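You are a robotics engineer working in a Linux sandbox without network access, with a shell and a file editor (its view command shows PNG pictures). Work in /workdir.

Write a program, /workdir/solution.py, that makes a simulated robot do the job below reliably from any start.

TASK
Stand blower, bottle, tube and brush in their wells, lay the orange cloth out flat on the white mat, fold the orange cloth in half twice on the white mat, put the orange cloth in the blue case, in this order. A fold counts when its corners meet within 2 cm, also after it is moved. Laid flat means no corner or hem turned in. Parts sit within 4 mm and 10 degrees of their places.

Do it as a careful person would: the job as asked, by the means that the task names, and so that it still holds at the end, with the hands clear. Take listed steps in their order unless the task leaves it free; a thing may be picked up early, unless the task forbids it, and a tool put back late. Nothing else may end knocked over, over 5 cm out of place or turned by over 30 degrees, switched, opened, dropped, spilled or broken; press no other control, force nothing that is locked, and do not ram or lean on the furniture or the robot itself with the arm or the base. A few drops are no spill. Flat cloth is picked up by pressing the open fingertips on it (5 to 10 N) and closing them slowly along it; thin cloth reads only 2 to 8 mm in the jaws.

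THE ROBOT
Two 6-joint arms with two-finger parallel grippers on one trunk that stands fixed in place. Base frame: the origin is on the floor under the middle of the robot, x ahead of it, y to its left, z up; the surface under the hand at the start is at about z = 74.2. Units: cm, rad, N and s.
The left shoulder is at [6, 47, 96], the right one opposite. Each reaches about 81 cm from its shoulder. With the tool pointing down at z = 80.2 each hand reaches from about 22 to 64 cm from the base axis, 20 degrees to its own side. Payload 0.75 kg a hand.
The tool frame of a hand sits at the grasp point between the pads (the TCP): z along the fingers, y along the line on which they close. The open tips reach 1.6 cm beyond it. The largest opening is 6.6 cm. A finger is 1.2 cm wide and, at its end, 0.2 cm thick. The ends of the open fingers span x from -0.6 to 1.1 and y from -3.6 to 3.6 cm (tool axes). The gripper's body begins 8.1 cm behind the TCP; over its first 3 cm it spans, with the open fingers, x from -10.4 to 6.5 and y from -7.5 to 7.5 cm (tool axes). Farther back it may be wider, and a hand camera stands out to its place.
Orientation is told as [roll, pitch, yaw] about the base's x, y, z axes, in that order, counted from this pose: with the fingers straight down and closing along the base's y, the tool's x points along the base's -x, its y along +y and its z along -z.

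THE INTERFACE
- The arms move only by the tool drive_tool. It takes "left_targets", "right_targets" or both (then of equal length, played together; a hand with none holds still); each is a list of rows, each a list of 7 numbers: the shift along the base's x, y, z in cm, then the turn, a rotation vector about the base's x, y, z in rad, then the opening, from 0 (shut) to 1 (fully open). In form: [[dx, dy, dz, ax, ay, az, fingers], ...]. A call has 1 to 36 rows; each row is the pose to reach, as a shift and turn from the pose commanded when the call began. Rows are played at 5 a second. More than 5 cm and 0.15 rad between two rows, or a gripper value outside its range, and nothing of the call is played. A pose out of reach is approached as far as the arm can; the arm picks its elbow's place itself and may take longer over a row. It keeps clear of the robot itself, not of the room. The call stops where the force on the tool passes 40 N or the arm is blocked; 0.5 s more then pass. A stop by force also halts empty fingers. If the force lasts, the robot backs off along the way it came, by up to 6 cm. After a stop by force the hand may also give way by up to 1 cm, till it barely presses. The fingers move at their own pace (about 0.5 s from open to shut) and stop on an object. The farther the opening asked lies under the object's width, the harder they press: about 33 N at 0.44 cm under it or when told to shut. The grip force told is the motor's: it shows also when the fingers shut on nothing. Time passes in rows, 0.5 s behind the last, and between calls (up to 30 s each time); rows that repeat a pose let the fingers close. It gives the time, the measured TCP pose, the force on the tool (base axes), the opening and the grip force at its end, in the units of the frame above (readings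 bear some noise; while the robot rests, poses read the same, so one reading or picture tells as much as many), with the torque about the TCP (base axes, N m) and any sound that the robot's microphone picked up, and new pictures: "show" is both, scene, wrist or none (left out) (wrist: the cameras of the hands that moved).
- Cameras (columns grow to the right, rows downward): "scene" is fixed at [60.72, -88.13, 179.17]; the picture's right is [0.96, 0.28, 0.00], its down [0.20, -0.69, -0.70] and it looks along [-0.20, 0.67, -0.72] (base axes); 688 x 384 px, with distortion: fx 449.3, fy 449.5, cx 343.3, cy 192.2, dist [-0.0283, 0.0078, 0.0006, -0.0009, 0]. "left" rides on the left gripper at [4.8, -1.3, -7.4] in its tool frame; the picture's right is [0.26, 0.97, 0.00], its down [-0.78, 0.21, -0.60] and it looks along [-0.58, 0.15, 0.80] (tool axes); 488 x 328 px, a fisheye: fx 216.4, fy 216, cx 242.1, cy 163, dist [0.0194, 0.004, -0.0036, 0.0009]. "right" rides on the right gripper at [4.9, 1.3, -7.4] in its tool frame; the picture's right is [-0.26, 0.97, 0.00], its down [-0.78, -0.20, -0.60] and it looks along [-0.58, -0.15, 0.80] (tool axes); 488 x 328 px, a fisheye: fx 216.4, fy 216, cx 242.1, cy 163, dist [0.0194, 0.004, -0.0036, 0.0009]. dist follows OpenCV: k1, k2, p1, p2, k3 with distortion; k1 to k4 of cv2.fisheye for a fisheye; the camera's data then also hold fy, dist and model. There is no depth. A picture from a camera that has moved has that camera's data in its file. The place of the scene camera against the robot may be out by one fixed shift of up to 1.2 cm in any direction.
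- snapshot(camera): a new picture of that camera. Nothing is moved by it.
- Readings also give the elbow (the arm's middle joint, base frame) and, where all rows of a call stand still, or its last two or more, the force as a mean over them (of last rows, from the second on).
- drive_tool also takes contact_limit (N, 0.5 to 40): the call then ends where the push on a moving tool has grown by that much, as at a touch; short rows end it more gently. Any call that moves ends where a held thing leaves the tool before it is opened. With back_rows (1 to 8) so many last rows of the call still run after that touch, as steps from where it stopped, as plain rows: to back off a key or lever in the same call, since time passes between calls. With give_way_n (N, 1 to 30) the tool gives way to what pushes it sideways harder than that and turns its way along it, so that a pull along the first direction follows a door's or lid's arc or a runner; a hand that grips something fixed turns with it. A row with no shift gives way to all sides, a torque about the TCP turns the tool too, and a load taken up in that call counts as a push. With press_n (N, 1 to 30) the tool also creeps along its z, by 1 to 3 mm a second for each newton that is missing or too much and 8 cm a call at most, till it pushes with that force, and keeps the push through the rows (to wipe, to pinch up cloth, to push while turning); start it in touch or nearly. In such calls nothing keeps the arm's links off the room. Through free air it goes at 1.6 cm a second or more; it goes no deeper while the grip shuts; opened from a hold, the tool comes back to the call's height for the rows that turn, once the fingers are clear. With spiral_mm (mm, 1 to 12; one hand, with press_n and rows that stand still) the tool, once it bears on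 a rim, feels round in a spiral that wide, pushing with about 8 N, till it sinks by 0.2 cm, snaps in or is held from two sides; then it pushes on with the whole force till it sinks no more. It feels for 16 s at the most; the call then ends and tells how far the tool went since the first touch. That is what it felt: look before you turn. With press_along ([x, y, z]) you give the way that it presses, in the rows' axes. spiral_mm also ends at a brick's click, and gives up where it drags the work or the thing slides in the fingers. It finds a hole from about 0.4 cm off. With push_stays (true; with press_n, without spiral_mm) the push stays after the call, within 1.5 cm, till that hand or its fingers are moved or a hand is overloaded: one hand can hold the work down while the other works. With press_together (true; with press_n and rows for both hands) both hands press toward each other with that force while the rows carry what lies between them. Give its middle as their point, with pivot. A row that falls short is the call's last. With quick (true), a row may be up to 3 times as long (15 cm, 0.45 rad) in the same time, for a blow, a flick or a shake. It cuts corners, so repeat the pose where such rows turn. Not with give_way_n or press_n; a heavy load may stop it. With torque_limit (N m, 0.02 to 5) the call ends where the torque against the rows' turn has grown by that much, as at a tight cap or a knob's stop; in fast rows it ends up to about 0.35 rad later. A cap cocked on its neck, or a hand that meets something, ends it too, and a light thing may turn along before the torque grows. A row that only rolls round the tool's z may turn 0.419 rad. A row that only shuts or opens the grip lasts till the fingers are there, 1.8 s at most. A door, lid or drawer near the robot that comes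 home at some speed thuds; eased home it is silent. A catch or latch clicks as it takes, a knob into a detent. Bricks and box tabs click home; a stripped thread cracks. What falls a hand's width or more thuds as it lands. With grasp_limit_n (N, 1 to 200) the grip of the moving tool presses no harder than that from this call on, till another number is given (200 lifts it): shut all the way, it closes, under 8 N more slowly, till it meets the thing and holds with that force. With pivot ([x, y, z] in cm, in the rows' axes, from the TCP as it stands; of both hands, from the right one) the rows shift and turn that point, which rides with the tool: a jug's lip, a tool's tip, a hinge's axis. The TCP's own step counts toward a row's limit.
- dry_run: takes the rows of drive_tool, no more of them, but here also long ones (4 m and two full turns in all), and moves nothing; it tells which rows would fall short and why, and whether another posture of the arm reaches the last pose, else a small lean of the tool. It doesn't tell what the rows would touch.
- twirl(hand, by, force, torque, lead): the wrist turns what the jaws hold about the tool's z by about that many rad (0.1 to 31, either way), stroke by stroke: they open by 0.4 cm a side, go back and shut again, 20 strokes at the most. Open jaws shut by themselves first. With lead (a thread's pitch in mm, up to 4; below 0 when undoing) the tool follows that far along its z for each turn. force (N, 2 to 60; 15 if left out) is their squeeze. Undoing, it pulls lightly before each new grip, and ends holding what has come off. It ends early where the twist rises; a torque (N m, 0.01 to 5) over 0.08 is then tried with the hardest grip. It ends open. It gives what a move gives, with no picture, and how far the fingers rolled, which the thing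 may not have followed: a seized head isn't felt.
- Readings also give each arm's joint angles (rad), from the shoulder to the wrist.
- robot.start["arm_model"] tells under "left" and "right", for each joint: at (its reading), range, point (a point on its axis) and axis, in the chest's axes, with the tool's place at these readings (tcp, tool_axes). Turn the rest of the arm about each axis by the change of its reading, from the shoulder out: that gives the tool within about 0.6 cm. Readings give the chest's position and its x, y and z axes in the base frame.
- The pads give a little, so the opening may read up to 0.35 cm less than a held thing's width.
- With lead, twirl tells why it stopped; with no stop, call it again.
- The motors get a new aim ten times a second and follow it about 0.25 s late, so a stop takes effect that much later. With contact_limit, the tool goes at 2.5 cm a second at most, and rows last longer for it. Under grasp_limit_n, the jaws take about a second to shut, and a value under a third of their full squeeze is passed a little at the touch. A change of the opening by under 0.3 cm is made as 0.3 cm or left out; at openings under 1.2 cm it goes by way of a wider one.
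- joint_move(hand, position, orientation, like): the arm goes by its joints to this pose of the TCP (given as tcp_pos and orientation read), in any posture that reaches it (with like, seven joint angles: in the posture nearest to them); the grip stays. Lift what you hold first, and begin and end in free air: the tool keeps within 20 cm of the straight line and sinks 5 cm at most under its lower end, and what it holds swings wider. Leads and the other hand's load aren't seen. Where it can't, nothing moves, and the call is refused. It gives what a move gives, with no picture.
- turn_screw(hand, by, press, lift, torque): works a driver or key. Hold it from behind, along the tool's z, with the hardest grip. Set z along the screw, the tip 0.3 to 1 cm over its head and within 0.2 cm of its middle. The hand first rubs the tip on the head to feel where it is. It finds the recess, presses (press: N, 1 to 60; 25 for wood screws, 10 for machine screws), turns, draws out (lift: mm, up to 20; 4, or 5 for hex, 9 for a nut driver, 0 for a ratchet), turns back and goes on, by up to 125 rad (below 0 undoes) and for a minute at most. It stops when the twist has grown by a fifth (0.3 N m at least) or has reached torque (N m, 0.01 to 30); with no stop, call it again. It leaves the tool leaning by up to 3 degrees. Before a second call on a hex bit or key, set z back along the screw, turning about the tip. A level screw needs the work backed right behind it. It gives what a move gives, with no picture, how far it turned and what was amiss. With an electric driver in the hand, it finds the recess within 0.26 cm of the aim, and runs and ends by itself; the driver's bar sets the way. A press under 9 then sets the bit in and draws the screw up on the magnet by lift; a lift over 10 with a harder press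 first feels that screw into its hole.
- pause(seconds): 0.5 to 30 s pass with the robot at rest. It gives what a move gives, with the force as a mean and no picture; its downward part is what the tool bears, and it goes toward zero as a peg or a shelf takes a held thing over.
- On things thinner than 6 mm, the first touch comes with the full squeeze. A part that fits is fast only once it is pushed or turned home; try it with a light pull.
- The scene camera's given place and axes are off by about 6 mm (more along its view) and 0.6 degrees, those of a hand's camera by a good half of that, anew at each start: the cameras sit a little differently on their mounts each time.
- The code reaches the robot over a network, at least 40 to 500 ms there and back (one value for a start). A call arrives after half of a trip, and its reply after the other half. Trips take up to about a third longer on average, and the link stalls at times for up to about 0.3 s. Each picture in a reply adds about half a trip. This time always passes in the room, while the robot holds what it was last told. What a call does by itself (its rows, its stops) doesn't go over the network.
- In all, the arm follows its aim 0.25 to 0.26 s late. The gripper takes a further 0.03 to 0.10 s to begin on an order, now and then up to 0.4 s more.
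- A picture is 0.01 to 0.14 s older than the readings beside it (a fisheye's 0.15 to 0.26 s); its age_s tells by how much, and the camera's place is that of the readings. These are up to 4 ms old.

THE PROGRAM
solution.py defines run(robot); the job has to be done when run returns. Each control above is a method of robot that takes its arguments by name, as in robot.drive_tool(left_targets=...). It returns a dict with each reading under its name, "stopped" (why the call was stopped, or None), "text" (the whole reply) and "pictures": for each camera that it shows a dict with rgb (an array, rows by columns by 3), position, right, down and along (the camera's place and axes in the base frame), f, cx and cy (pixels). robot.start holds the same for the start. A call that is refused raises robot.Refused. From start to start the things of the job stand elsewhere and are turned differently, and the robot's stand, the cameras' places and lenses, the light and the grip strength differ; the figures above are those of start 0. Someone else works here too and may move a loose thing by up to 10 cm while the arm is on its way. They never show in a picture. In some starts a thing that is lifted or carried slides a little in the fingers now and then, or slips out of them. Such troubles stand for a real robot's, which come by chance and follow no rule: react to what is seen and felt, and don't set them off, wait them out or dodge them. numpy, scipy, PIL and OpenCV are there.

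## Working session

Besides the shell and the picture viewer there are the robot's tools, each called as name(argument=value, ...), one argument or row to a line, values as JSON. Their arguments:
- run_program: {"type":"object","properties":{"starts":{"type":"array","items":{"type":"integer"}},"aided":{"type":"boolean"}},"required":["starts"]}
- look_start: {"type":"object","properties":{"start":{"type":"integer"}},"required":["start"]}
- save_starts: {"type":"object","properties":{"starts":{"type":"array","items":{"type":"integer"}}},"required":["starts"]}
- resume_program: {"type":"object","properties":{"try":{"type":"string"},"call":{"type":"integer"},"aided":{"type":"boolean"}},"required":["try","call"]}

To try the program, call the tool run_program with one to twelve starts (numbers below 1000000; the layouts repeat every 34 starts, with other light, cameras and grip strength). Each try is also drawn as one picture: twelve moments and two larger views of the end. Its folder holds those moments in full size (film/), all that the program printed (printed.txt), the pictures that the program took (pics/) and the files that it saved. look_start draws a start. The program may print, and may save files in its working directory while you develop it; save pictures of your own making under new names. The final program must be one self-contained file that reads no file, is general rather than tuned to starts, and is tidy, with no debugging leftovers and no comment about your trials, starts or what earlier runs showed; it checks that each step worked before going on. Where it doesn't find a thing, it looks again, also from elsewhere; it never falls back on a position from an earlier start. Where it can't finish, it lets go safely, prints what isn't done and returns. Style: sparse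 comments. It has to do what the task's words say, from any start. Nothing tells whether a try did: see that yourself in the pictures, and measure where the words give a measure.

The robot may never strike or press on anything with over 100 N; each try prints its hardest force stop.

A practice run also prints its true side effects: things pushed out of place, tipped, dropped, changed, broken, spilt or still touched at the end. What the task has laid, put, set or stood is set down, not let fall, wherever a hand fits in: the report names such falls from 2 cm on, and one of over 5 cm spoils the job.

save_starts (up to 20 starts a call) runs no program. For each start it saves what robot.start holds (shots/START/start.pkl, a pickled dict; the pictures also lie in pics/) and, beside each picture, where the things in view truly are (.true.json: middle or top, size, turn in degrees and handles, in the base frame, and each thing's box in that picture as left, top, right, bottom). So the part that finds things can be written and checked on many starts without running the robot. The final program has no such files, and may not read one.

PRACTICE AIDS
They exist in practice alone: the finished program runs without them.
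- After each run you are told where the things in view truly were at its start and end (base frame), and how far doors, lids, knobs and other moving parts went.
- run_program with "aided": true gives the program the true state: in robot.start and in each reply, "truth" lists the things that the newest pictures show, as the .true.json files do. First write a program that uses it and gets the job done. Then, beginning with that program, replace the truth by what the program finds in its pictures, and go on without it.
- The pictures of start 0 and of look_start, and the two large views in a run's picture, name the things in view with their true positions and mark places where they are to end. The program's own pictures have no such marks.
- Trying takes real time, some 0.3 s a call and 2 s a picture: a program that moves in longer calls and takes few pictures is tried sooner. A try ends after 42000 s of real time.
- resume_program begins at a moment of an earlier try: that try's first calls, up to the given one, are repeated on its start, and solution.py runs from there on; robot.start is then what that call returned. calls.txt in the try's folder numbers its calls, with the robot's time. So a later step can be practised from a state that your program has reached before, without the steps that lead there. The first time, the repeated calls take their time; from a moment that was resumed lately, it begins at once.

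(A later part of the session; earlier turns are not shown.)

View /workdir/v/a.png

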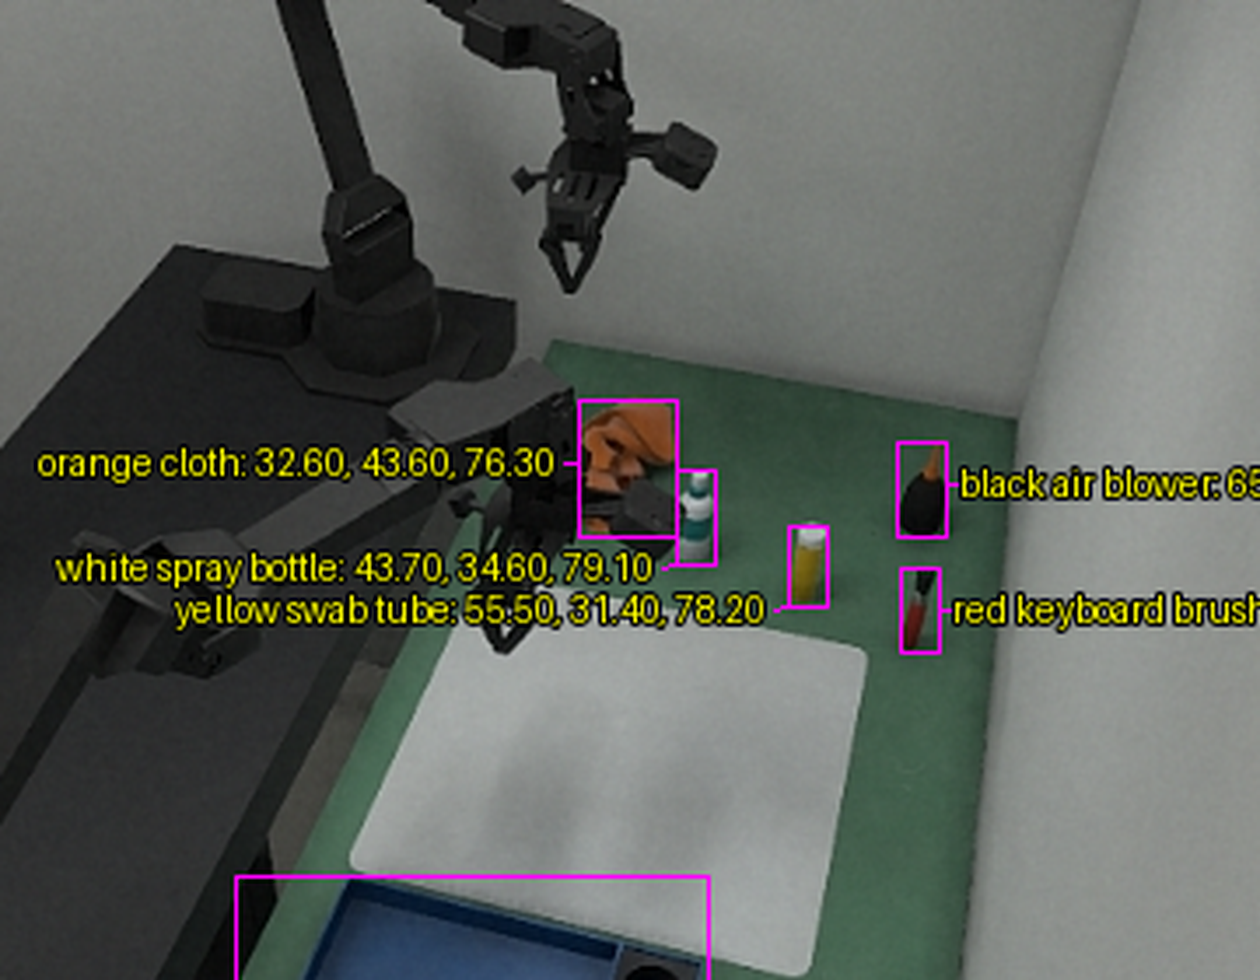

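```bash
cd /workdir && cat >> p1.py <<'EOF'
sub('src/f_cloth.py','self.room(pose, HAND_RIM) > 1 and hand_gap(pose, grip.width, self.obstacles()) > 0.5\n                and arm.reaches(pose, arm.raised(pose, 5)))',
 'self.room(pose, HAND_CROSS) > 1 and arm.reaches(pose, arm.raised(pose, 5))\n                and max(hand_gap(pose, grip.width, self.obstacles()), balls_gap(hand_balls(pose), self.obstacles()) - 1 - grip.width / 2) > 0.5)')
sub('src/d_items.py','def room(self, pose):','def room(self, pose, shape=HAND_CORNERS):')
sub('src/d_items.py','corners = pose[0] + HAND_CORNERS @','corners = pose[0] + shape @')
sub('src/f_cloth.py','''(0, 0, -1, 1.5)])

''','''(0, 0, -1, 1.5)])
HAND_CROSS = np.array([*itertools.product((-11, 6.5), (-3, 3), (-8.1, -13)), *itertools.product((-3.5, 3.5), (-7.5, 7.5), (-8.1, -13)),
                       *itertools.product((-4.5, 4.5), (-4.5, 4.5), (-16, -20)), (7.5, 0, -6.5)])


def hand_balls(pose):
    return np.c_[pose[0] + HAND_BALLS[:, :3] @ pose[1].T, HAND_BALLS[:, 3]]


def balls_gap(a, b):
    return np.min(norm(a[:, None, :3] - b[:, :3]) - a[:, 3:] - b[:, 3])

''')
sub('src/f_cloth.py','np.c_[p + HAND_BALLS[:, :3] @ R.T, HAND_BALLS[:, 3]], np','hand_balls((p, R)), np')
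sub('src/f_cloth.py','''    a, b = balls
    return np.min(norm(a[:, None, :3] - b[:, :3]) - a[:, 3:] - b[:, 3])
''','''    return balls_gap(*balls)
''')
sub('src/f_cloth.py','end = min(15, far - 1) if way > 0 else -16','end = min(self.mat.local(self.flat_place())[0] + 15 * way, far - 1)')
cut('src/f_cloth.py','    def stroke_starts','    def pair_score','''    def flat_place(self):
        return self.mat.point(np.clip(45 - self.mat.centre[0], -2.5, 2.5), 0)

    def square_up(self, outline):
        """On its own side, each hand draws the corner that leads the way to where the flat cloth belongs."""
        starts = outline.centre + 0.8 * (outline.quad() - outline.centre)
        goals = self.flat_place() + 0.41 * SIDE * np.array([(-1, -1, 0), (1, -1, 0), (1, 1, 0), (-1, 1, 0)]) @ self.mat.R.T
        self.strokes[4] += 1
        leading = {arm: far if (goals - starts)[[near, far], 0].sum() > 0 else near for arm, near, far in ((self.left, 3, 2), (self.right, 0, 1))}
        self.shove({arm: np.linspace(starts[i], goals[i], 12) + inset * unit(outline.centre - starts[i]) for arm, i in leading.items()}
                   for inset in (0, 2, 4))

    def short_hem(self, outline):
        """The side that most needs smoothing, or None."""
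        dents = outline.dents()[0]
        need = SIDE - outline.sides() + np.maximum(dents, np.roll(dents, -1)) / 2 - self.strokes[:4]
        return np.argmax(need + [0, 0.5, 0, 0.5] * (need > 1.1)) if need.max() > 1.1 else None

    def smooth(self, outline):
        """Both hands stroke a hem that lies short out to its corners."""
        side, corners = self.short_hem(outline), outline.quad()
        side = V.pop("side", side)  #D
        self.strokes[side] += 1
        ends = corners[list(((0, 1), (2, 1), (2, 3), (3, 0))[side])]
        middle, inward = ends.mean(0), np.cross(UP, unit(corners[side - 3] - corners[side]))
        options = []
        for arm, way in zip(self.arms, unit(ends - middle)):
            tracks = (np.linspace(middle + start * way + (inset + 1) * inward, middle + (SIDE / 2 - 0.4) * way + inset * inward, 10)
                      for inset in (1.0, 2.5, 4.0, 6.0) for start in (8, 11))
            options.append(list(itertools.islice((track for track in tracks if self.fingertip(arm, track)), 3)))
        log("  stroke", side, [o and ((o[0][0] - middle) @ inward, norm(o[0][0] - middle)) for o in options])  #D
        try:
            self.shove((dict(zip(self.arms, pair)) for pair in itertools.product(*options)), V.get("press", 4))
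        except OutOfReach:
            self.strokes[side] = 9

''')
sub('src/f_cloth.py','self.strokes = np.zeros(4)','self.strokes = np.zeros(5)',2)
cut('src/h_job.py','        square = outline','        return self.spread_once','''        if outline.area > 745 and outline.sides().min() > 25 and outline.dents()[0].max() < 3:
            on_mat = np.abs(self.mat.local(outline.points)).max() < MAT_HALF
            if self.strokes[4] < 2 and not (on_mat and abs(outline.yaw()) < 0.12 and norm(outline.centre - self.flat_place()) < 3):
                return self.square_up, 0
            if self.short_hem(outline) is not None:
                return self.smooth, 0
            if on_mat and outline.is_folded(0):
                return self.first_fold, 1
''')
EOF
python3 p1.py; ./build.sh full.py; cat > t33.py <<'EOF'
from t30 import *
lib.log=lambda *a: print('   ',*a) if 'stroke' in a[0] else None
for mx,my in ((38.5,1),(38.5,6),(38.5,11),(43.5,1),(43.5,6),(48.5,1),(53.5,1)):
    c=mock(mx,my); print('MAT',mx,my); c.strokes=np.zeros(5)
    def do(f,o):
        c.park(*c.arms); c.cloth_views(o.centre,32,.37)
        c.stats={}; c.outline=o; c.cloth_at=o.centre; t=time.time()
        try: f(o); print('  ',f.__name__,*[f'{k}={v[0]}({v[1]})' for k,v in c.stats.items() if v[0]<dict(miss=-.1,jump=-.3,q4=.2,stand=2,items=3,reach=-.5,roll=.25,arms=1)[k]],c.strokes.max()>8 and 'NONE' or '')
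        except Trouble as e: print('  ',f.__name__,'FAIL',e,[f.name for f in traceback.extract_tb(e.__traceback__)])
        c.strokes[:]=0
    o=Fake(c.flat_place()[:2],0,28.5,28.5); o.dents=lambda:(np.zeros(4),0)
    for s in range(4): V['side']=s; do(c.smooth,o)
    do(c.first_fold,o)
    for d,yaw in (((0,0),.2),((0,0),-.2),((4,2),0),((-4,3),0)): do(c.square_up,Fake(c.flat_place()[:2]+d,yaw,28.5,28.5))
EOF
python3 t33.py | sed 's/np.float64//g; s/\(\.[0-9]\)[0-9]\{5,\}/\1/g'
```

```text
MAT 38.5 1
      stroke 0 [((4.9), (12.0)), ((1.9), (8.2))]
   smooth stand=1.92(l.bear) items=1.48(r.touch_down) 
      stroke 1 [((1.9), (8.2)), ((1.9), (8.2))]
   smooth items=2.83(r.bear) 
      stroke 2 [((1.9), (8.2)), ((6.9), (13.0))]
   smooth stand=1.95(r.bear) 
      stroke 3 [((1.9), (8.2)), ((1.9), (8.2))]
   smooth 
   first_fold 
   square_up 
   square_up items=2.2(r.bear) 
   square_up 
   square_up 
MAT 38.5 6
      stroke 0 [((1.9), (8.2)), ((1.9), (8.2))]
   smooth items=2.58(r.touch_down) reach=-1.04(l.hover) 
      stroke 1 [((1.9), (8.2)), ((1.9), (8.2))]
   smooth items=0.99(r.bear) 
      stroke 2 [((1.9), (8.2)), []]
   smooth NONE
      stroke 3 [((1.9), (8.2)), ((1.9), (8.2))]
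   smooth 
   first_fold 
   square_up 
   square_up items=1.03(r.touch_down) 
   square_up 
   square_up items=2.98(r.touch_down) 
MAT 38.5 11
      stroke 0 [((1.9), (8.2)), ((1.9), (8.2))]
   smooth items=0.5(r.touch_down) 
      stroke 1 [((1.9), (8.2)), ((3.4), (11.5))]
   smooth items=0.17(r.bear) 
      stroke 2 [((1.9), (8.2)), []]
   smooth NONE
      stroke 3 [((1.9), (8.2)), ((1.9), (8.2))]
   smooth 
   first_fold 
   square_up 
   square_up items=-0.68(r.touch_down) 
   square_up 
   square_up items=1.74(r.bear) 
MAT 43.5 1
      stroke 0 [((1.9), (8.2)), ((1.9), (8.2))]
   smooth items=0.19(r.bear) reach=-0.58(l.hover) 
      stroke 1 [((1.9), (8.2)), ((1.9), (8.2))]
   smooth items=0.8(r.bear) 
      stroke 2 [((1.9), (8.2)), ((1.9), (8.2))]
   smooth 
      stroke 3 [((1.9), (8.2)), ((1.9), (8.2))]
   smooth 
   first_fold 
   square_up 
   square_up items=0.42(r.bear) 
   square_up 
   square_up items=1.72(r.bear) 
MAT 43.5 6
      stroke 0 [((1.9), (8.2)), ((1.9), (8.2))]
   smooth items=-0.27(r.bear) reach=-1.01(l.hover) 
      stroke 1 [((1.9), (8.2)), ((1.9), (11.1))]
   smooth items=0.13(r.bear) 
      stroke 2 [((1.9), (8.2)), ((1.9), (11.1))]
   smooth 
      stroke 3 [((1.9), (8.2)), ((1.9), (8.2))]
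   smooth 
   first_fold 
   square_up 
   square_up items=-0.57(r.bear) 
   square_up 
   square_up items=0.99(r.bear) 
MAT 48.5 1
      stroke 0 [((1.9), (8.2)), ((1.9), (8.2))]
   smooth items=-0.12(r.bear) 
      stroke 1 [((1.9), (8.2)), ((1.9), (8.2))]
   smooth items=-0.88(r.bear) 
      stroke 2 [((1.9), (8.2)), ((1.9), (8.2))]
   smooth 
      stroke 3 [((1.9), (8.2)), ((1.9), (8.2))]
   smooth 
   first_fold 
   square_up 
   square_up items=0.88(r.bear) 
   square_up 
   square_up items=0.88(r.bear) 
MAT 53.5 1
      stroke 0 [((1.9), (8.2)), ((1.9), (8.2))]
   smooth items=-0.93(r.bear) 
      stroke 1 [((1.9), (8.2)), ((3.4), (11.5))]
   smooth items=0.33(r.bear) 
      stroke 2 [((1.9), (8.2)), ((1.9), (8.2))]
   smooth 
      stroke 3 [((1.9), (8.2)), ((1.9), (8.2))]
   smooth 
   first_fold 
   square_up 
   square_up items=0.7(r.bear) 
   square_up 
   square_up items=0.7(r.bear) 
```

```bash
cd /workdir && cat > p1.py <<'EOF'
from ed import *
sub('src/f_cloth.py','- 1 - grip.width / 2) > 0.5','- 1.5 - grip.width / 2) > 0.5')
cut('src/f_cloth.py','            tracks = (np.linspace(middle + start','            options.append','''            tracks = (middle + np.linspace((SIDE / 2 - 5.4) * way + inward, (SIDE / 2 - 0.4) * way, 9) + inset * inward - short * way
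                      for short, inset in sorted(itertools.product((0, 3.5, 7), (1, 2.5, 4, 6, 8)), key=sum))
''')
sub('dev.py','c.strokes=np.zeros(4)','c.strokes=np.zeros(5)')
EOF
python3 p1.py; ./build.sh full.py; python3 t33.py | sed 's/np.float64//g; s/\(\.[0-9]\)[0-9]\{5,\}/\1/g' | grep -E "MAT|stroke|NONE|FAIL" | paste - - - - - | cut -c1-260
cat > flat.py <<'EOF'
def run(robot):
    V.update(popq()); log('SEEN 0 VARIANT',V); e=Exp(robot,'/workdir/runs/%s/packed'%V['state'])
    def body(c):
        c.cloth_at=c.mat.centre; c.wary=False
        for k in V['do']:
            o=c.see_cloth(); log('   shape',o.sides(),*o.dents(),'CALL',c.ncalls); tell(c,'true')
            if isinstance(k,int): V['side']=k; k='smooth'
            f=c.next_step(o,0)[0] if k=='auto' else getattr(c,k); log('STEP',f.__name__)
            if k=='auto' and f==c.first_fold: return
            try: f(o)
            except Lost as x: log('LOST',x); c.drop_safely()
        o=c.see_cloth(); log('   shape',o.sides(),*o.dents(),'CALL',c.ncalls); tell(c,'true')
    record(e.c,robot,body)
EOF
echo '[{"state":"139_start120","do":["auto","auto","auto","auto","auto","auto"]}]' > queue.json; ./build.sh flat.py
```

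```text
MAT 38.5 1	      stroke 0 [((1.9), (6.3)), ((1.9), (9.7))]	      stroke 1 [((1.9), (9.7)), ((1.9), (9.7))]	      stroke 2 [((1.9), (9.7)), ((1.9), (6.3))]	      stroke 3 [((1.9), (9.7)), ((1.9), (9.7))]
   smooth NONE	MAT 38.5 6	      stroke 0 [((1.9), (9.7)), ((1.9), (9.7))]	      stroke 1 [((1.9), (9.7)), ((1.9), (9.7))]	      stroke 2 [((1.9), (9.7)), ((3.4), (6.9))]
      stroke 3 [((1.9), (9.7)), ((1.9), (9.7))]	MAT 38.5 11	      stroke 0 [((1.9), (9.7)), ((1.9), (9.7))]	      stroke 1 [((1.9), (9.7)), ((6.9), (11.8))]	      stroke 2 [((1.9), (9.7)), ((8.9), (10.8))]
      stroke 3 [((1.9), (9.7)), ((1.9), (9.7))]	MAT 43.5 1	      stroke 0 [((1.9), (9.7)), ((1.9), (9.7))]	      stroke 1 [((1.9), (9.7)), ((1.9), (9.7))]	      stroke 2 [((1.9), (9.7)), ((1.9), (9.7))]
      stroke 3 [((1.9), (9.7)), ((1.9), (9.7))]	MAT 43.5 6	      stroke 0 [((1.9), (9.7)), ((1.9), (9.7))]	      stroke 1 [((1.9), (9.7)), ((3.4), (10.1))]	      stroke 2 [((1.9), (9.7)), ((3.4), (10.1))]
      stroke 3 [((1.9), (9.7)), ((1.9), (9.7))]	MAT 48.5 1	      stroke 0 [((1.9), (9.7)), ((1.9), (9.7))]	      stroke 1 [((1.9), (9.7)), ((1.9), (9.7))]	      stroke 2 [((1.9), (9.7)), ((1.9), (9.7))]
      stroke 3 [((1.9), (9.7)), ((1.9), (9.7))]	MAT 53.5 1	      stroke 0 [((1.9), (9.7)), ((1.9), (9.7))]	      stroke 1 [((1.9), (9.7)), ((4.9), (10.7))]	      stroke 2 [((1.9), (9.7)), ((1.9), (9.7))]
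      stroke 3 [((1.9), (9.7)), ((1.9), (9.7))]				
```

resume_program(
  try="139_start120",
  call=442,
  aided=true,
)

```text
start 120: the program ran to its end; ended at 902 s after 98 calls; force stops 0; side effects: none; picture: runs/241_start120/film.png
truly, at the start (base frame, cm): black air blower middle [43.0, 38.0, 79.4], turned 105.0 degrees; white spray bottle middle [55.1, 36.8, 79.1], turned 38.0 degrees; yellow swab tube middle [45.3, 46.8, 78.2], turned 92.0 degrees; red keyboard brush middle [37.6, 35.6, 78.6], turned -68.0 degrees; orange cloth middle [25.6, 47.8, 76.0], its own corners [[22.5, 44.8, 74.1], [29.2, 38.8, 74.1], [20.9, 43.3, 77.3], [30.2, 59.4, 74.1]], 21% lying open; white mat top [38.5, 11.0, 74.2], turned -90.0 degrees; blue case top [32.0, -22.5, 74.4], turned -90.0 degrees; blue case middle [35.2, -22.5, 75.5], turned -90.0 degrees
truly, at the end (base frame, cm): black air blower middle [46.5, -14.6, 79.8], turned 39.0 degrees; white spray bottle middle [46.7, -20.7, 79.5], turned -25.0 degrees; yellow swab tube middle [46.5, -26.1, 78.6], turned 27.0 degrees; red keyboard brush middle [46.6, -31.1, 79.0], turned -93.0 degrees; orange cloth middle [42.9, 10.6, 74.4], its own corners [[57.3, 24.4, 74.3], [28.8, 24.2, 74.3], [28.7, -4.7, 74.6], [57.4, -2.1, 74.4]], 93% lying open; white mat top [38.5, 11.0, 74.2], turned -90.0 degrees; blue case top [32.0, -22.5, 74.4], turned -90.0 degrees; blue case middle [35.2, -22.5, 75.5], turned -90.0 degrees
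```

```bash
cd /workdir; grep -v "^SEEN" runs/241_start120/log.txt | sed -E 's/ max [0-9.]+ \[[^]]*\]//; s/ top.*//' | cut -c1-170; python3 notes.py 4 380 19 241_120:0-6
```

```text
   shape [28.36 29.17 27.42 29.07] [ 0.5   0.8  -0.01  0.52] 0.49 CALL [6]
  true     0:(14.9 12.9 0.9) 1:(-12.7 12.2 0.1) 2:(-11.5 -17.2 0.8) 3:(16.8 -15.6 0.1) R (2.8 -23.6 28.0) L (2.9 19.1 28.1)
STEP smooth
  stroke 2 [((1.999999999999854), (9.708243919473105)), ((6.999999999999488), (9.219544457292406))]
  down [ 0.26 -0.04  0.14 74.38  7.1 ] [-0.09  0.38 34.   74.28  6.  ]
  on       0:(15.4 12.7 1.2) 1:(-12.7 12.2 0.1) 2:(-11.5 -17.2 0.8) 3:(16.8 -15.6 0.1) R (-5.3 5.6 0.1) L (10.4 10.7 0.2)
  shoved   0:(17.1 12.2 1.3) 1:(-11.3 12.3 0.1) 2:(-12.1 -16.5 0.8) 3:(16.5 -14.5 0.1) R (-8.1 5.8 0.1) L (14.5 11.4 0.2)
  ends [-0.59 -0.51] [ 2.14 -0.15]
   shape [28.84 28.09 28.34 28.31] [0.57 0.65 0.03 1.32] 0.84 CALL [19]
  true     0:(16.2 13.1 1.1) 1:(-12.0 13.0 0.1) 2:(-12.2 -16.3 0.8) 3:(16.6 -14.5 0.1) R (2.6 -22.9 27.9) L (2.7 19.7 27.7)
STEP smooth
  stroke 3 [((3.499999999999749), (10.124228365657617)), ((1.9999999999998583), (9.708243919473128))]
  down [ 0.1  -0.05 -0.32 74.23  8.9 ] [-0.04 -0.01  0.06 74.24  8.  ]
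  on       0:(16.2 13.1 1.1) 1:(-12.0 13.0 0.1) 2:(-12.3 -16.2 0.8) 3:(16.6 -14.5 0.1) R (-10.8 -11.6 0.0) L (-9.8 7.4 0.0)
  shoved   0:(16.1 13.1 1.1) 1:(-12.6 12.6 1.4) 2:(-12.4 -17.3 0.1) 3:(16.6 -14.5 0.1) R (-11.6 -15.8 0.0) L (-10.5 11.4 0.1)
  ends [ 0.49 -0.99] [-0.03  0.83]
   shape [28.87 28.04 27.76 29.08] [ 0.18  0.59 -0.09  0.52] 0.21 CALL [33]
  true     0:(15.7 13.2 1.1) 1:(-13.0 12.1 0.2) 2:(-12.4 -17.1 0.5) 3:(16.6 -14.5 0.1) R (2.8 -23.1 27.9) L (2.7 19.6 27.8)
STEP smooth
  stroke 1 [((1.9999999999998566), (9.708243919473123)), ((1.999999999999858), (6.324555320336332))]
  down [ 0.09 -0.14  0.17 74.41  6.6 ] [ 0.04  0.38  0.01 74.44  5.7 ]
  on       0:(15.7 13.2 1.2) 1:(-13.0 12.1 0.2) 2:(-12.4 -17.1 0.5) 3:(16.6 -14.6 0.1) R (13.8 -6.6 0.2) L (13.0 8.3 0.2)
  shoved   0:(15.8 14.1 0.1) 1:(-13.0 12.1 0.2) 2:(-12.2 -16.9 0.5) 3:(16.5 -15.1 0.1) R (14.3 -10.0 0.3) L (13.0 12.3 0.2)
  ends [-0.55 -1.24] [-0.78  1.96]
   shape [29.3  28.99 28.34 28.31] [0.   0.43 0.35 0.49] 0.5 CALL [48]
  true     0:(16.0 12.6 1.0) 1:(-12.5 12.0 0.1) 2:(-12.4 -16.9 0.5) 3:(16.6 -16.4 0.1) R (3.7 -23.2 27.8) L (3.7 19.5 27.5)
STEP spread_once
lay 4 3 11.72 True [0, 0] 0.04 1.0 0
  down [-0.03  0.12 -0.28 74.41  8.3 ] [ 0.14  0.1   0.27 74.62  5.8 ]
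  closing None [(0.22, 32.9), (0.22, 33.3)]
  pinched mid [40.99  8.69] 0:(13.9 12.3 0.1) 1:(-14.9 14.1 0.2) 2:(-14.0 -15.3 0.4) 3:(14.9 -11.2 0.1) pairs [28.86 29.41 29.19 23.52 39.25 39.09] [(0.26, 17.8), (0.26, 
NEAR items 1.63 spread_once lay lift_off move
   shape [26.92 28.25 29.62 28.61] [ 0.39 -0.29  0.83  1.06] 0.65 CALL [68]
  true     0:(18.0 15.0 0.1) 1:(-10.3 13.9 0.1) 2:(-10.1 -15.1 0.4) 3:(17.1 -14.2 0.1) R (1.6 -19.5 29.6) L (1.6 19.3 29.7)
STEP smooth
  stroke 0 [((1.9999999999998517), (9.708243919473095)), ((1.9999999999998517), (9.708243919473096))]
  down [-0.03  0.01  0.23 74.29  7.8 ] [ 0.1   0.12 -0.01 74.47  8.1 ]
  on       0:(18.0 15.0 0.1) 1:(-10.3 13.9 0.1) 2:(-10.0 -15.2 0.5) 3:(17.3 -14.1 0.2) R (12.7 -11.6 0.3) L (-6.4 -12.7 0.1)
  shoved   0:(17.7 14.6 0.1) 1:(-10.5 13.9 0.1) 2:(-11.2 -15.5 0.6) 3:(18.5 -13.5 1.0) R (16.6 -11.6 0.3) L (-9.7 -13.4 0.2)
  ends [1.61 0.65] [-0.99  0.9 ]
   shape [29.11 28.55 28.53 28.85] [0.51 0.02 0.7  0.82] 0.69 CALL [84]
  true     0:(17.5 14.4 0.1) 1:(-10.7 13.8 0.1) 2:(-11.1 -15.6 0.4) 3:(18.3 -14.2 0.3) R (4.7 -24.8 28.2) L (4.8 21.0 27.7)
STEP smooth
  stroke 1 [((1.9999999999998581), (9.708243919473135)), ((6.999999999999502), (11.80042372120526))]
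  down [ 0.2   0.03 -0.08 74.42 16.1 ] [ 0.15  0.22 -0.09 74.42  6.6 ]
  on       0:(17.6 14.5 0.2) 1:(-10.7 13.8 0.1) 2:(-11.1 -15.5 0.4) 3:(18.2 -14.2 0.3) R (10.7 -9.3 0.2) L (15.5 9.6 0.2)
  shoved   0:(17.5 15.1 0.1) 1:(-9.6 13.2 0.1) 2:(-9.9 -15.6 0.4) 3:(18.3 -11.7 0.5) R (11.0 -13.0 0.2) L (15.4 12.6 0.2)
  ends [-0.82 -1.99] [-0.52  1.45]
   shape [27.96 29.11 28.05 28.9 ] [0.56 1.5  1.18 0.55] 1.39 CALL [98]
  true     0:(18.8 13.4 0.1) 1:(-9.7 13.2 0.1) 2:(-9.8 -15.7 0.4) 3:(18.9 -13.1 0.2) R (5.6 -25.2 28.1) L (5.6 20.8 27.7)
```

View /workdir/v/a.png

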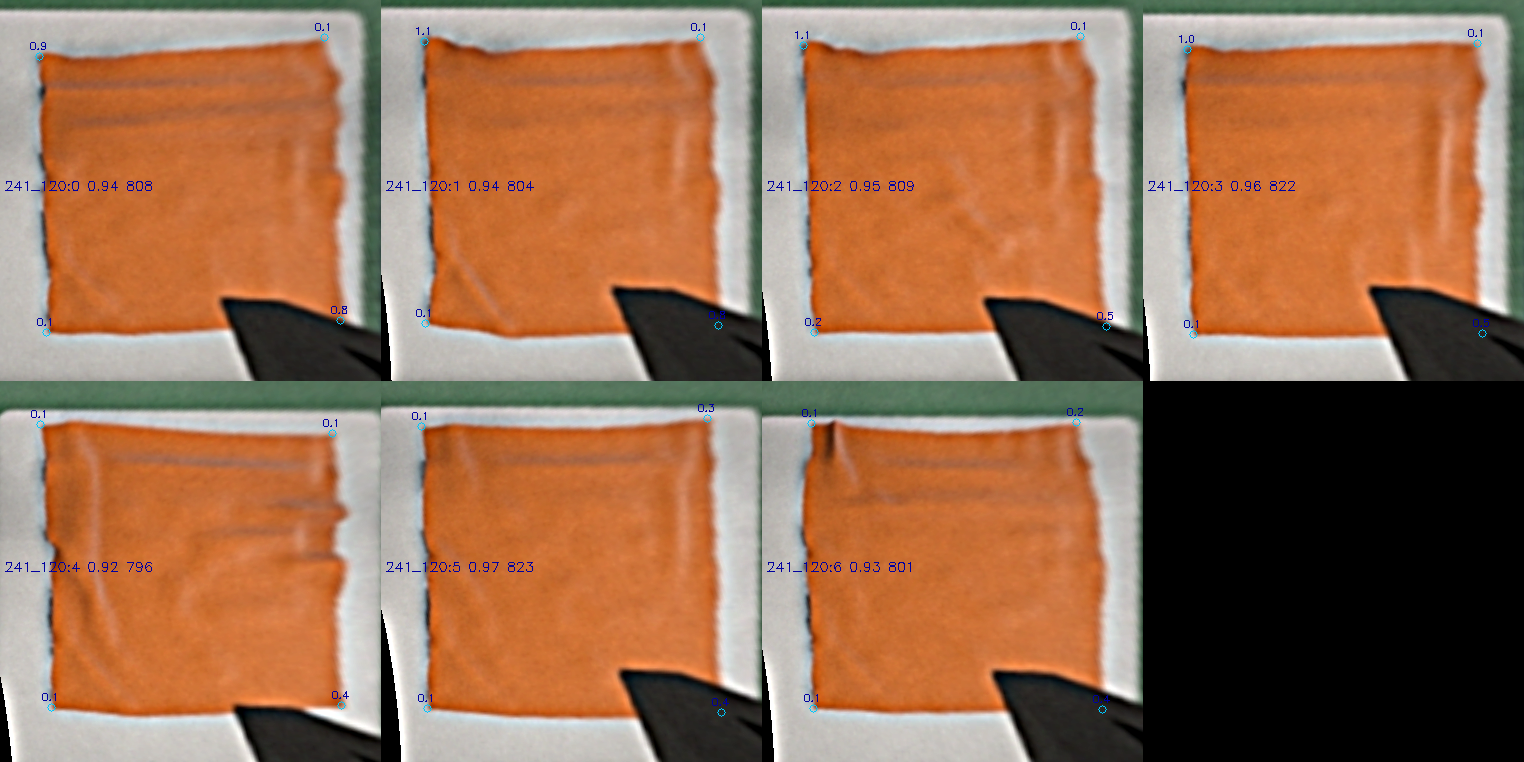

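```bash
cd /workdir && grep "^SEEN" runs/241_start120/log.txt | cut -c1-80; grep -h "^SEEN.*False" runs/139*/log.txt | wc -l; grep "^SEEN.*False" runs/139*/log.txt | cut -c1-70; cat > t34.py <<'EOF'
from lib import *
import sys
n=load(sys.argv[1]); o=Outline(n['views'],n['centre']); ims=[]
for v in o.views[:4]:
    c,b=o.cover(v); im=np.dstack([c*255,b*200,o.mask*120])[::-1,::-1][140:460,140:460]; ims+=[v.rgb,im]
sheet(ims,'v/a.png',4,.8)
EOF
python3 t34.py runs/241_start120/note03
```

```text
SEEN 0 VARIANT {'state': '139_start120', 'do': ['auto', 'auto', 'auto', 'auto', 
SEEN 0 750.2 area 808 True (0.94, 75.6) 0:0.77*2 1:0.41*3 2:0.27*0 3:0.76*1
SEEN 1 774.0 area 803 True (0.94, 75.7) 0:0.78*2 1:0.47*3 2:0.41*0 3:0.75*1
SEEN 2 796.5 area 809 True (0.95, 75.7) 0:0.51*2 1:0.45*3 2:0.57*0 3:0.79*1
SEEN 3 816.6 area 822 False (0.96, 75.6) 0:0.00 1:0.00 2:0.64*2 3:0.73*3 4:0.84*
SEEN 4 856.7 area 797 True (0.92, 75.7) 0:0.77*2 1:0.63*3 2:0.49*0 3:0.77*1
SEEN 5 882.5 area 824 False (0.97, 75.3) 0:0.77*2 1:0.50*3 2:0.36*0 3:0.63*1 4:0
SEEN 6 901.3 area 801 False (0.93, 75.8) 0:0.00 1:0.77*2 2:0.83*3 3:0.47*0 4:0.6
7
runs/139_start107/log.txt:SEEN 0 526.6 area 172 False (0.21, 79.7) 0:0
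runs/139_start113/log.txt:SEEN 0 472.6 area 187 False (0.22, 82.2) 0:0
runs/139_start113/log.txt:SEEN 9 938.4 area 335 False (0.4, 77.6) 0:0.
runs/139_start120/log.txt:SEEN 0 403.9 area 180 False (0.21, 79.5) 0:0
runs/139_start120/log.txt:SEEN 10 774.7 area 817 False (0.96, 75.6) 0:
runs/139_start120/log.txt:SEEN 11 796.6 area 819 False (0.96, 75.7) 0:
runs/139_start120/log.txt:SEEN 12 821.9 area 821 False (0.96, 75.4) 0:
```

View /workdir/v/a.png

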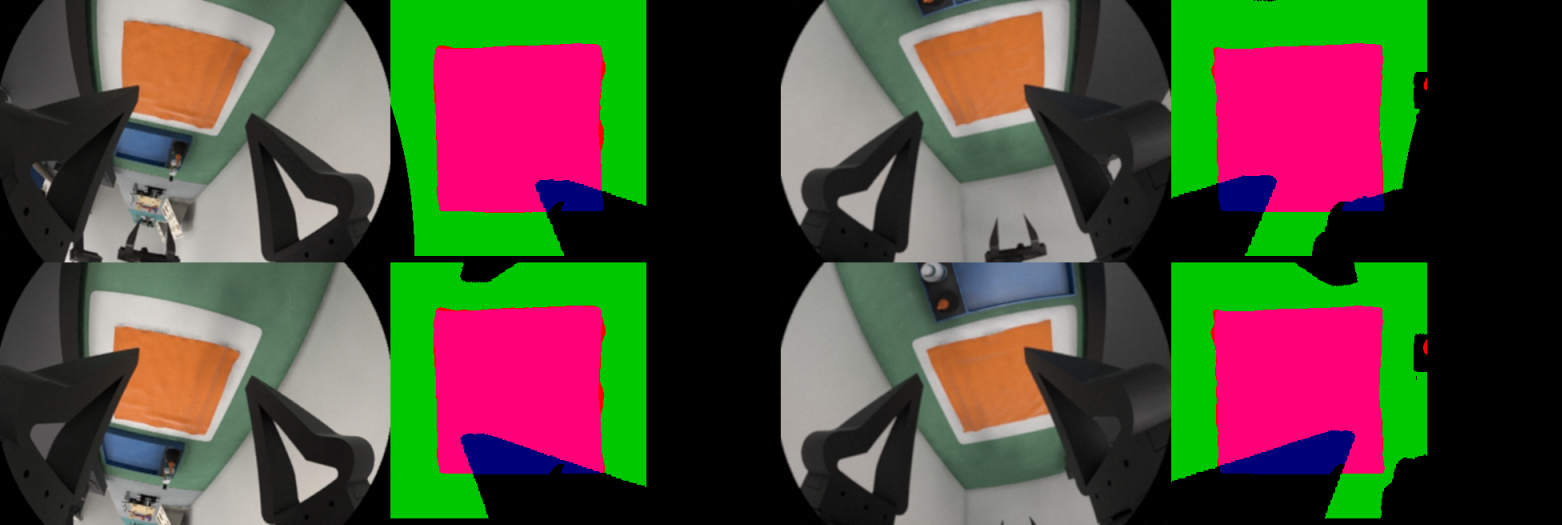

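```bash
cd /workdir && sed -n '/    def viewpoint/,/    def locate/p' src/d_items.py | head -50; grep -B3 -A1 "where it" runs/139_start112/log.txt | cut -c1-140 | head -30
```

```text
    def viewpoint(self, arm, target, height, swing=0.0, back=0.25, dip=0.42):
        """A pose from which the target shows well clear of the fingers, or None."""
        yaw = bearing(target - arm.shoulder) + swing
        for back in np.arange(back, 1.6, 0.1):
            R = attitude(yaw, max(np.arctan(back) - dip, -0.15))
            pose = at_height(target - back * height * heading(yaw), TABLE_Z + height) - R @ arm.mount[0], R
            if arm.reaches(pose) and self.room(pose) > 1:
                return pose
        return None

    def look_at(self, arm, target, height=27.0, swing=0.0):
        pose = self.viewpoint(arm, target, height, swing)
        if pose is None:
            return None
        self.take_turn(arm)
        self.rise(arm)
        self.go(arm, pose, grip=1.0, step=3.5, rest=2)
        return self.look(arm)

    def lookouts(self, last=None):
        """Pictures of the place where a thing was last, then of the whole table."""
        places = [] if last is None else [(last, 27, 0.5), (last, 27, -0.5)]
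        places += [(self.mat.point(x, y), 36, swing) for x, y, swing in (
            (12, 34, 0), (8, 24, 0.6), (12, 44, -0.6), (-10, 40, 0), (0, 0, 0), (0, -30, 0), (15, -15, 0.5), (-12, -48, 0))]
        for target, height, swing in places:
            view = self.look_at(min(self.arms, key=lambda arm: norm(target - arm.shoulder) + 14 * arm.side), target, height, swing)
            if view:
                yield view

    def note_heap(self, view):
        grid = Grid(self.mat.point(0, 30), (24, 30), 1.0)
        cloth = ndimage.binary_opening(likeness(grid.draw(view, view.colours(), TABLE_Z + 2))[..., ORANGE] > 0.5, np.ones((4, 4)))
        if cloth.sum() > 60:
            xy = grid.xy[::2, ::2][cloth[::2, ::2]]
            self.heap = np.c_[at_height(xy, TABLE_Z + 2), np.ones(len(xy))]

    def ground(self, item, point):
        """The height of what the item rests on at this point."""
        if self.case.gap(point) > 0:
            return self.mat.ground(point)
        on_foam = self.case.local(point)[0] > Case.HALF and norm((point - self.case.well(item))[:2]) > 1.2
        return Case.FOAM if on_foam else Case.FLOOR

    def find(self, item, views, fallen=False):
        return item.find(views, self.mat, self.ground, fallen or not item.upright)

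    def locate(self, item, fallen=False):
   true mid [43.74 11.08] 0:(-2.1 1.6 0.1) 1:(8.0 14.4 1.1) 2:(-5.9 4.5 0.1) 3:(0.1 -20.5 0.1) pairs [16.34 17.09 25.71 22.21  4.78 35.8 ] [
STEP spread_once
lay 2 1 0.34 True [0, 0] -0.47 1.0 0
LOST Lost('the cloth is not where it was') 
SEEN 3 578.3 area 420 True (0.52, 77.6) 0:0.11 1:0.21*3 2:0.00 3:0.64*1 4:0.00 5:0.00
--
   true mid [47.71  0.68] 0:(14.1 14.6 0.5) 1:(-14.1 14.6 0.2) 2:(-14.1 -14.8 0.5) 3:(14.1 -14.4 0.5) pairs [28.2  29.4  28.2  29.   40.74 4
STEP smooth
  stroke 1 [((1.3220290737964455), (0.3984924623115578)), ((3.177970926202919), (0.3984924623115578))]
LOST Lost('the cloth is not where it was') 
SEEN 6 681.7 area 793 True (0.96, 75.6) 0:0.58*2 1:0.00 2:0.96*3 3:0.96*0 4:0.77*1
--
   true mid [47.64  0.65] 0:(14.8 14.4 0.5) 1:(-14.9 14.5 0.5) 2:(-14.1 -14.7 0.5) 3:(14.3 -14.3 0.6) pairs [29.7  29.21 28.4  28.7  41.01 4
STEP smooth
  stroke 1 [((1.0709070722486114), (0.3984924623115578)), ((3.4290929277507614), (0.385427135678392))]
LOST Lost('the cloth is not where it was') 
SEEN 8 717.9 area 817 True (0.97, 75.4) 0:0.83*2 1:0.77*3 2:0.72*0 3:0.83*1
--
   true mid [47.59  0.58] 0:(14.6 14.6 0.5) 1:(-15.0 14.6 0.4) 2:(-14.0 -15.0 0.6) 3:(14.3 -14.2 0.6) pairs [29.6  29.62 28.31 28.8  41.16 4
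STEP smooth
  stroke 0 [((0.9414108972168899), (0.535678391959799)), ((2.258589102782657), (0.47688442211055276))]
LOST Lost('the cloth is not where it was') 
SEEN 10 755.3 area 811 True (0.97, 75.5) 0:0.75*2 1:0.00 2:0.00 3:0.96*3 4:0.88*0 5:0.86*1
```

```bash
cd /workdir && wc -l src/*.py && cat build.sh && cat full.py && cat flat.py && cat src/h_job.py src/z_run.py
```

```text
   672 src/a_core.py
    86 src/b_survey.py
   227 src/c_things.py
   502 src/d_items.py
   142 src/e_outline.py
   459 src/f_cloth.py
   227 src/g_fold.py
    76 src/h_job.py
    15 src/z_run.py
  2406 total
#!/bin/bash
# usage: build.sh [experiment.py]
cd /workdir
if [ -n "$1" ]; then cat src/[a-y]_*.py dev.py "$1" > solution.py; else cat src/[a-z]_*.py | grep -v "#D$" > solution.py; fi
cat src/[a-y]_*.py dev.py > lib.py
python3 -c "import ast;ast.parse(open('solution.py').read())"
ROUNDS=22
def run(robot):
    V['drag']=int(abs(robot.start['left_tcp_pos'][0])*100)%2; log('VARIANT',V)
    def body(c):
        try:
            c.calibrate(); c.calibrated=1; c.pack_items()
            c.park(*c.arms); checkpoint(c,'packed'); log('CALL',c.ncalls)
            c.pack_cloth(); c.park(*c.arms); log('DONE',c.reading['t'],c.ncalls)
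        except Trouble as e:
            log('FAILED',traceback.format_exc()[-500:]); print('FAILED',e); c.let_go_of_all()
    record(Job,robot,body)
def run(robot):
    V.update(popq()); log('SEEN 0 VARIANT',V); e=Exp(robot,'/workdir/runs/%s/packed'%V['state'])
    def body(c):
        c.cloth_at=c.mat.centre; c.wary=False
        for k in V['do']:
            o=c.see_cloth(); log('   shape',o.sides(),*o.dents(),'CALL',c.ncalls); tell(c,'true')
            if isinstance(k,int): V['side']=k; k='smooth'
            f=c.next_step(o,0)[0] if k=='auto' else getattr(c,k); log('STEP',f.__name__)
            if k=='auto' and f==c.first_fold: return
            try: f(o)
            except Lost as x: log('LOST',x); c.drop_safely()
        o=c.see_cloth(); log('   shape',o.sides(),*o.dents(),'CALL',c.ncalls); tell(c,'true')
    record(e.c,robot,body)


# ---------------------------------------------------------------- the job

ROUNDS = 45


class Job(Folder):
    def __init__(self, robot):
        super().__init__(robot)
        self.cloth_state = "not laid flat, folded or in the case"

    def pack_items(self):
        self.locate_case()
        for item in self.items:
            self.pack(item)
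            log("PACKED", item.name, self.reading["t"])  #D
        self.heap = self.heap[:0]

    def next_step(self, outline, folds):
        """What to do with the cloth as it is seen now, and with how many sound folds that leaves it."""
        if folds == 2 and outline.is_folded(2):
            return (self.slide if norm(self.off_place(outline)) > 1.2 else self.stow), 2
        if folds == 1 and outline.is_folded(1):
            if not self.creased:
                return self.crease, 1
            if abs(outline.long_bearing()) > 0.13:
                return self.turn, 1
            if norm(self.off_place(outline)) > 1.5:
                return self.slide, 1
            return self.second_fold, 2
        if outline.area > 745 and outline.sides().min() > 25 and outline.dents()[0].max() < 3:
            on_mat = np.abs(self.mat.local(outline.points)).max() < MAT_HALF
            if self.strokes[4] < 2 and not (on_mat and abs(outline.yaw()) < 0.12 and norm(outline.centre - self.flat_place()) < 3):
                return self.square_up, 0
            if self.short_hem(outline) is not None:
                return self.smooth, 0
            if on_mat and outline.is_folded(0):
                return self.first_fold, 1
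        return self.spread_once, 0

    def pack_cloth(self):
        """Where a step has gone wrong it is tried again, or the cloth is spread anew."""
        folds, stuck = 0, False
        folds = V.get("folds", 0)  #D
        for _ in range(ROUNDS):
            if folds == 2:
                self.park(self.left)
                self.locate_case()
            outline = self.see_cloth(37 - 5 * folds)
            log("   shape", folds, outline.sides(), *outline.dents(), "CALL", self.ncalls); rel(self, "   true")  #D
            if folds == 2 and self.in_case(outline) and outline.is_folded(2):
                self.cloth_state = None
                return
            step, after = (self.spread_once, 0) if stuck else self.next_step(outline, folds)
            log("STEP", step.__name__)  #D
            folds, stuck = min(folds, after), False
            self.cloth_state = ("not laid flat, folded or in the case", "not folded twice or in the case", "not in the case")[folds]
            try:
                step(outline)
                folds = after
            except (Lost, OutOfReach) as trouble:
                log("LOST", repr(trouble), traceback.format_exc()[-300:] if isinstance(trouble, OutOfReach) else "")  #D
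                stuck = isinstance(trouble, OutOfReach)
                self.drop_safely()
        raise Trouble("the cloth does not come right")

    def let_go_of_all(self):
        if self.held:
            self.rid_hand()
        self.drop_safely()
        self.park(*self.arms)

    def undone(self):
        missing = [f"the {item.name} is not in its well" for item in self.items if item not in self.packed]
        return missing + [f"the cloth is {self.cloth_state}"] * bool(self.cloth_state)


def run(robot):
    job = Job(robot)
    try:
        job.calibrate()
        job.pack_items()
        job.pack_cloth()
        job.park(*job.arms)
    except Trouble as trouble:
        print(f"Stopped: {trouble}. Not done: {'; '.join(job.undone()) or 'nothing'}.")
        try:
            job.let_go_of_all()
        except Trouble as further:
            print(f"The hands could not be cleared: {further}.")
```

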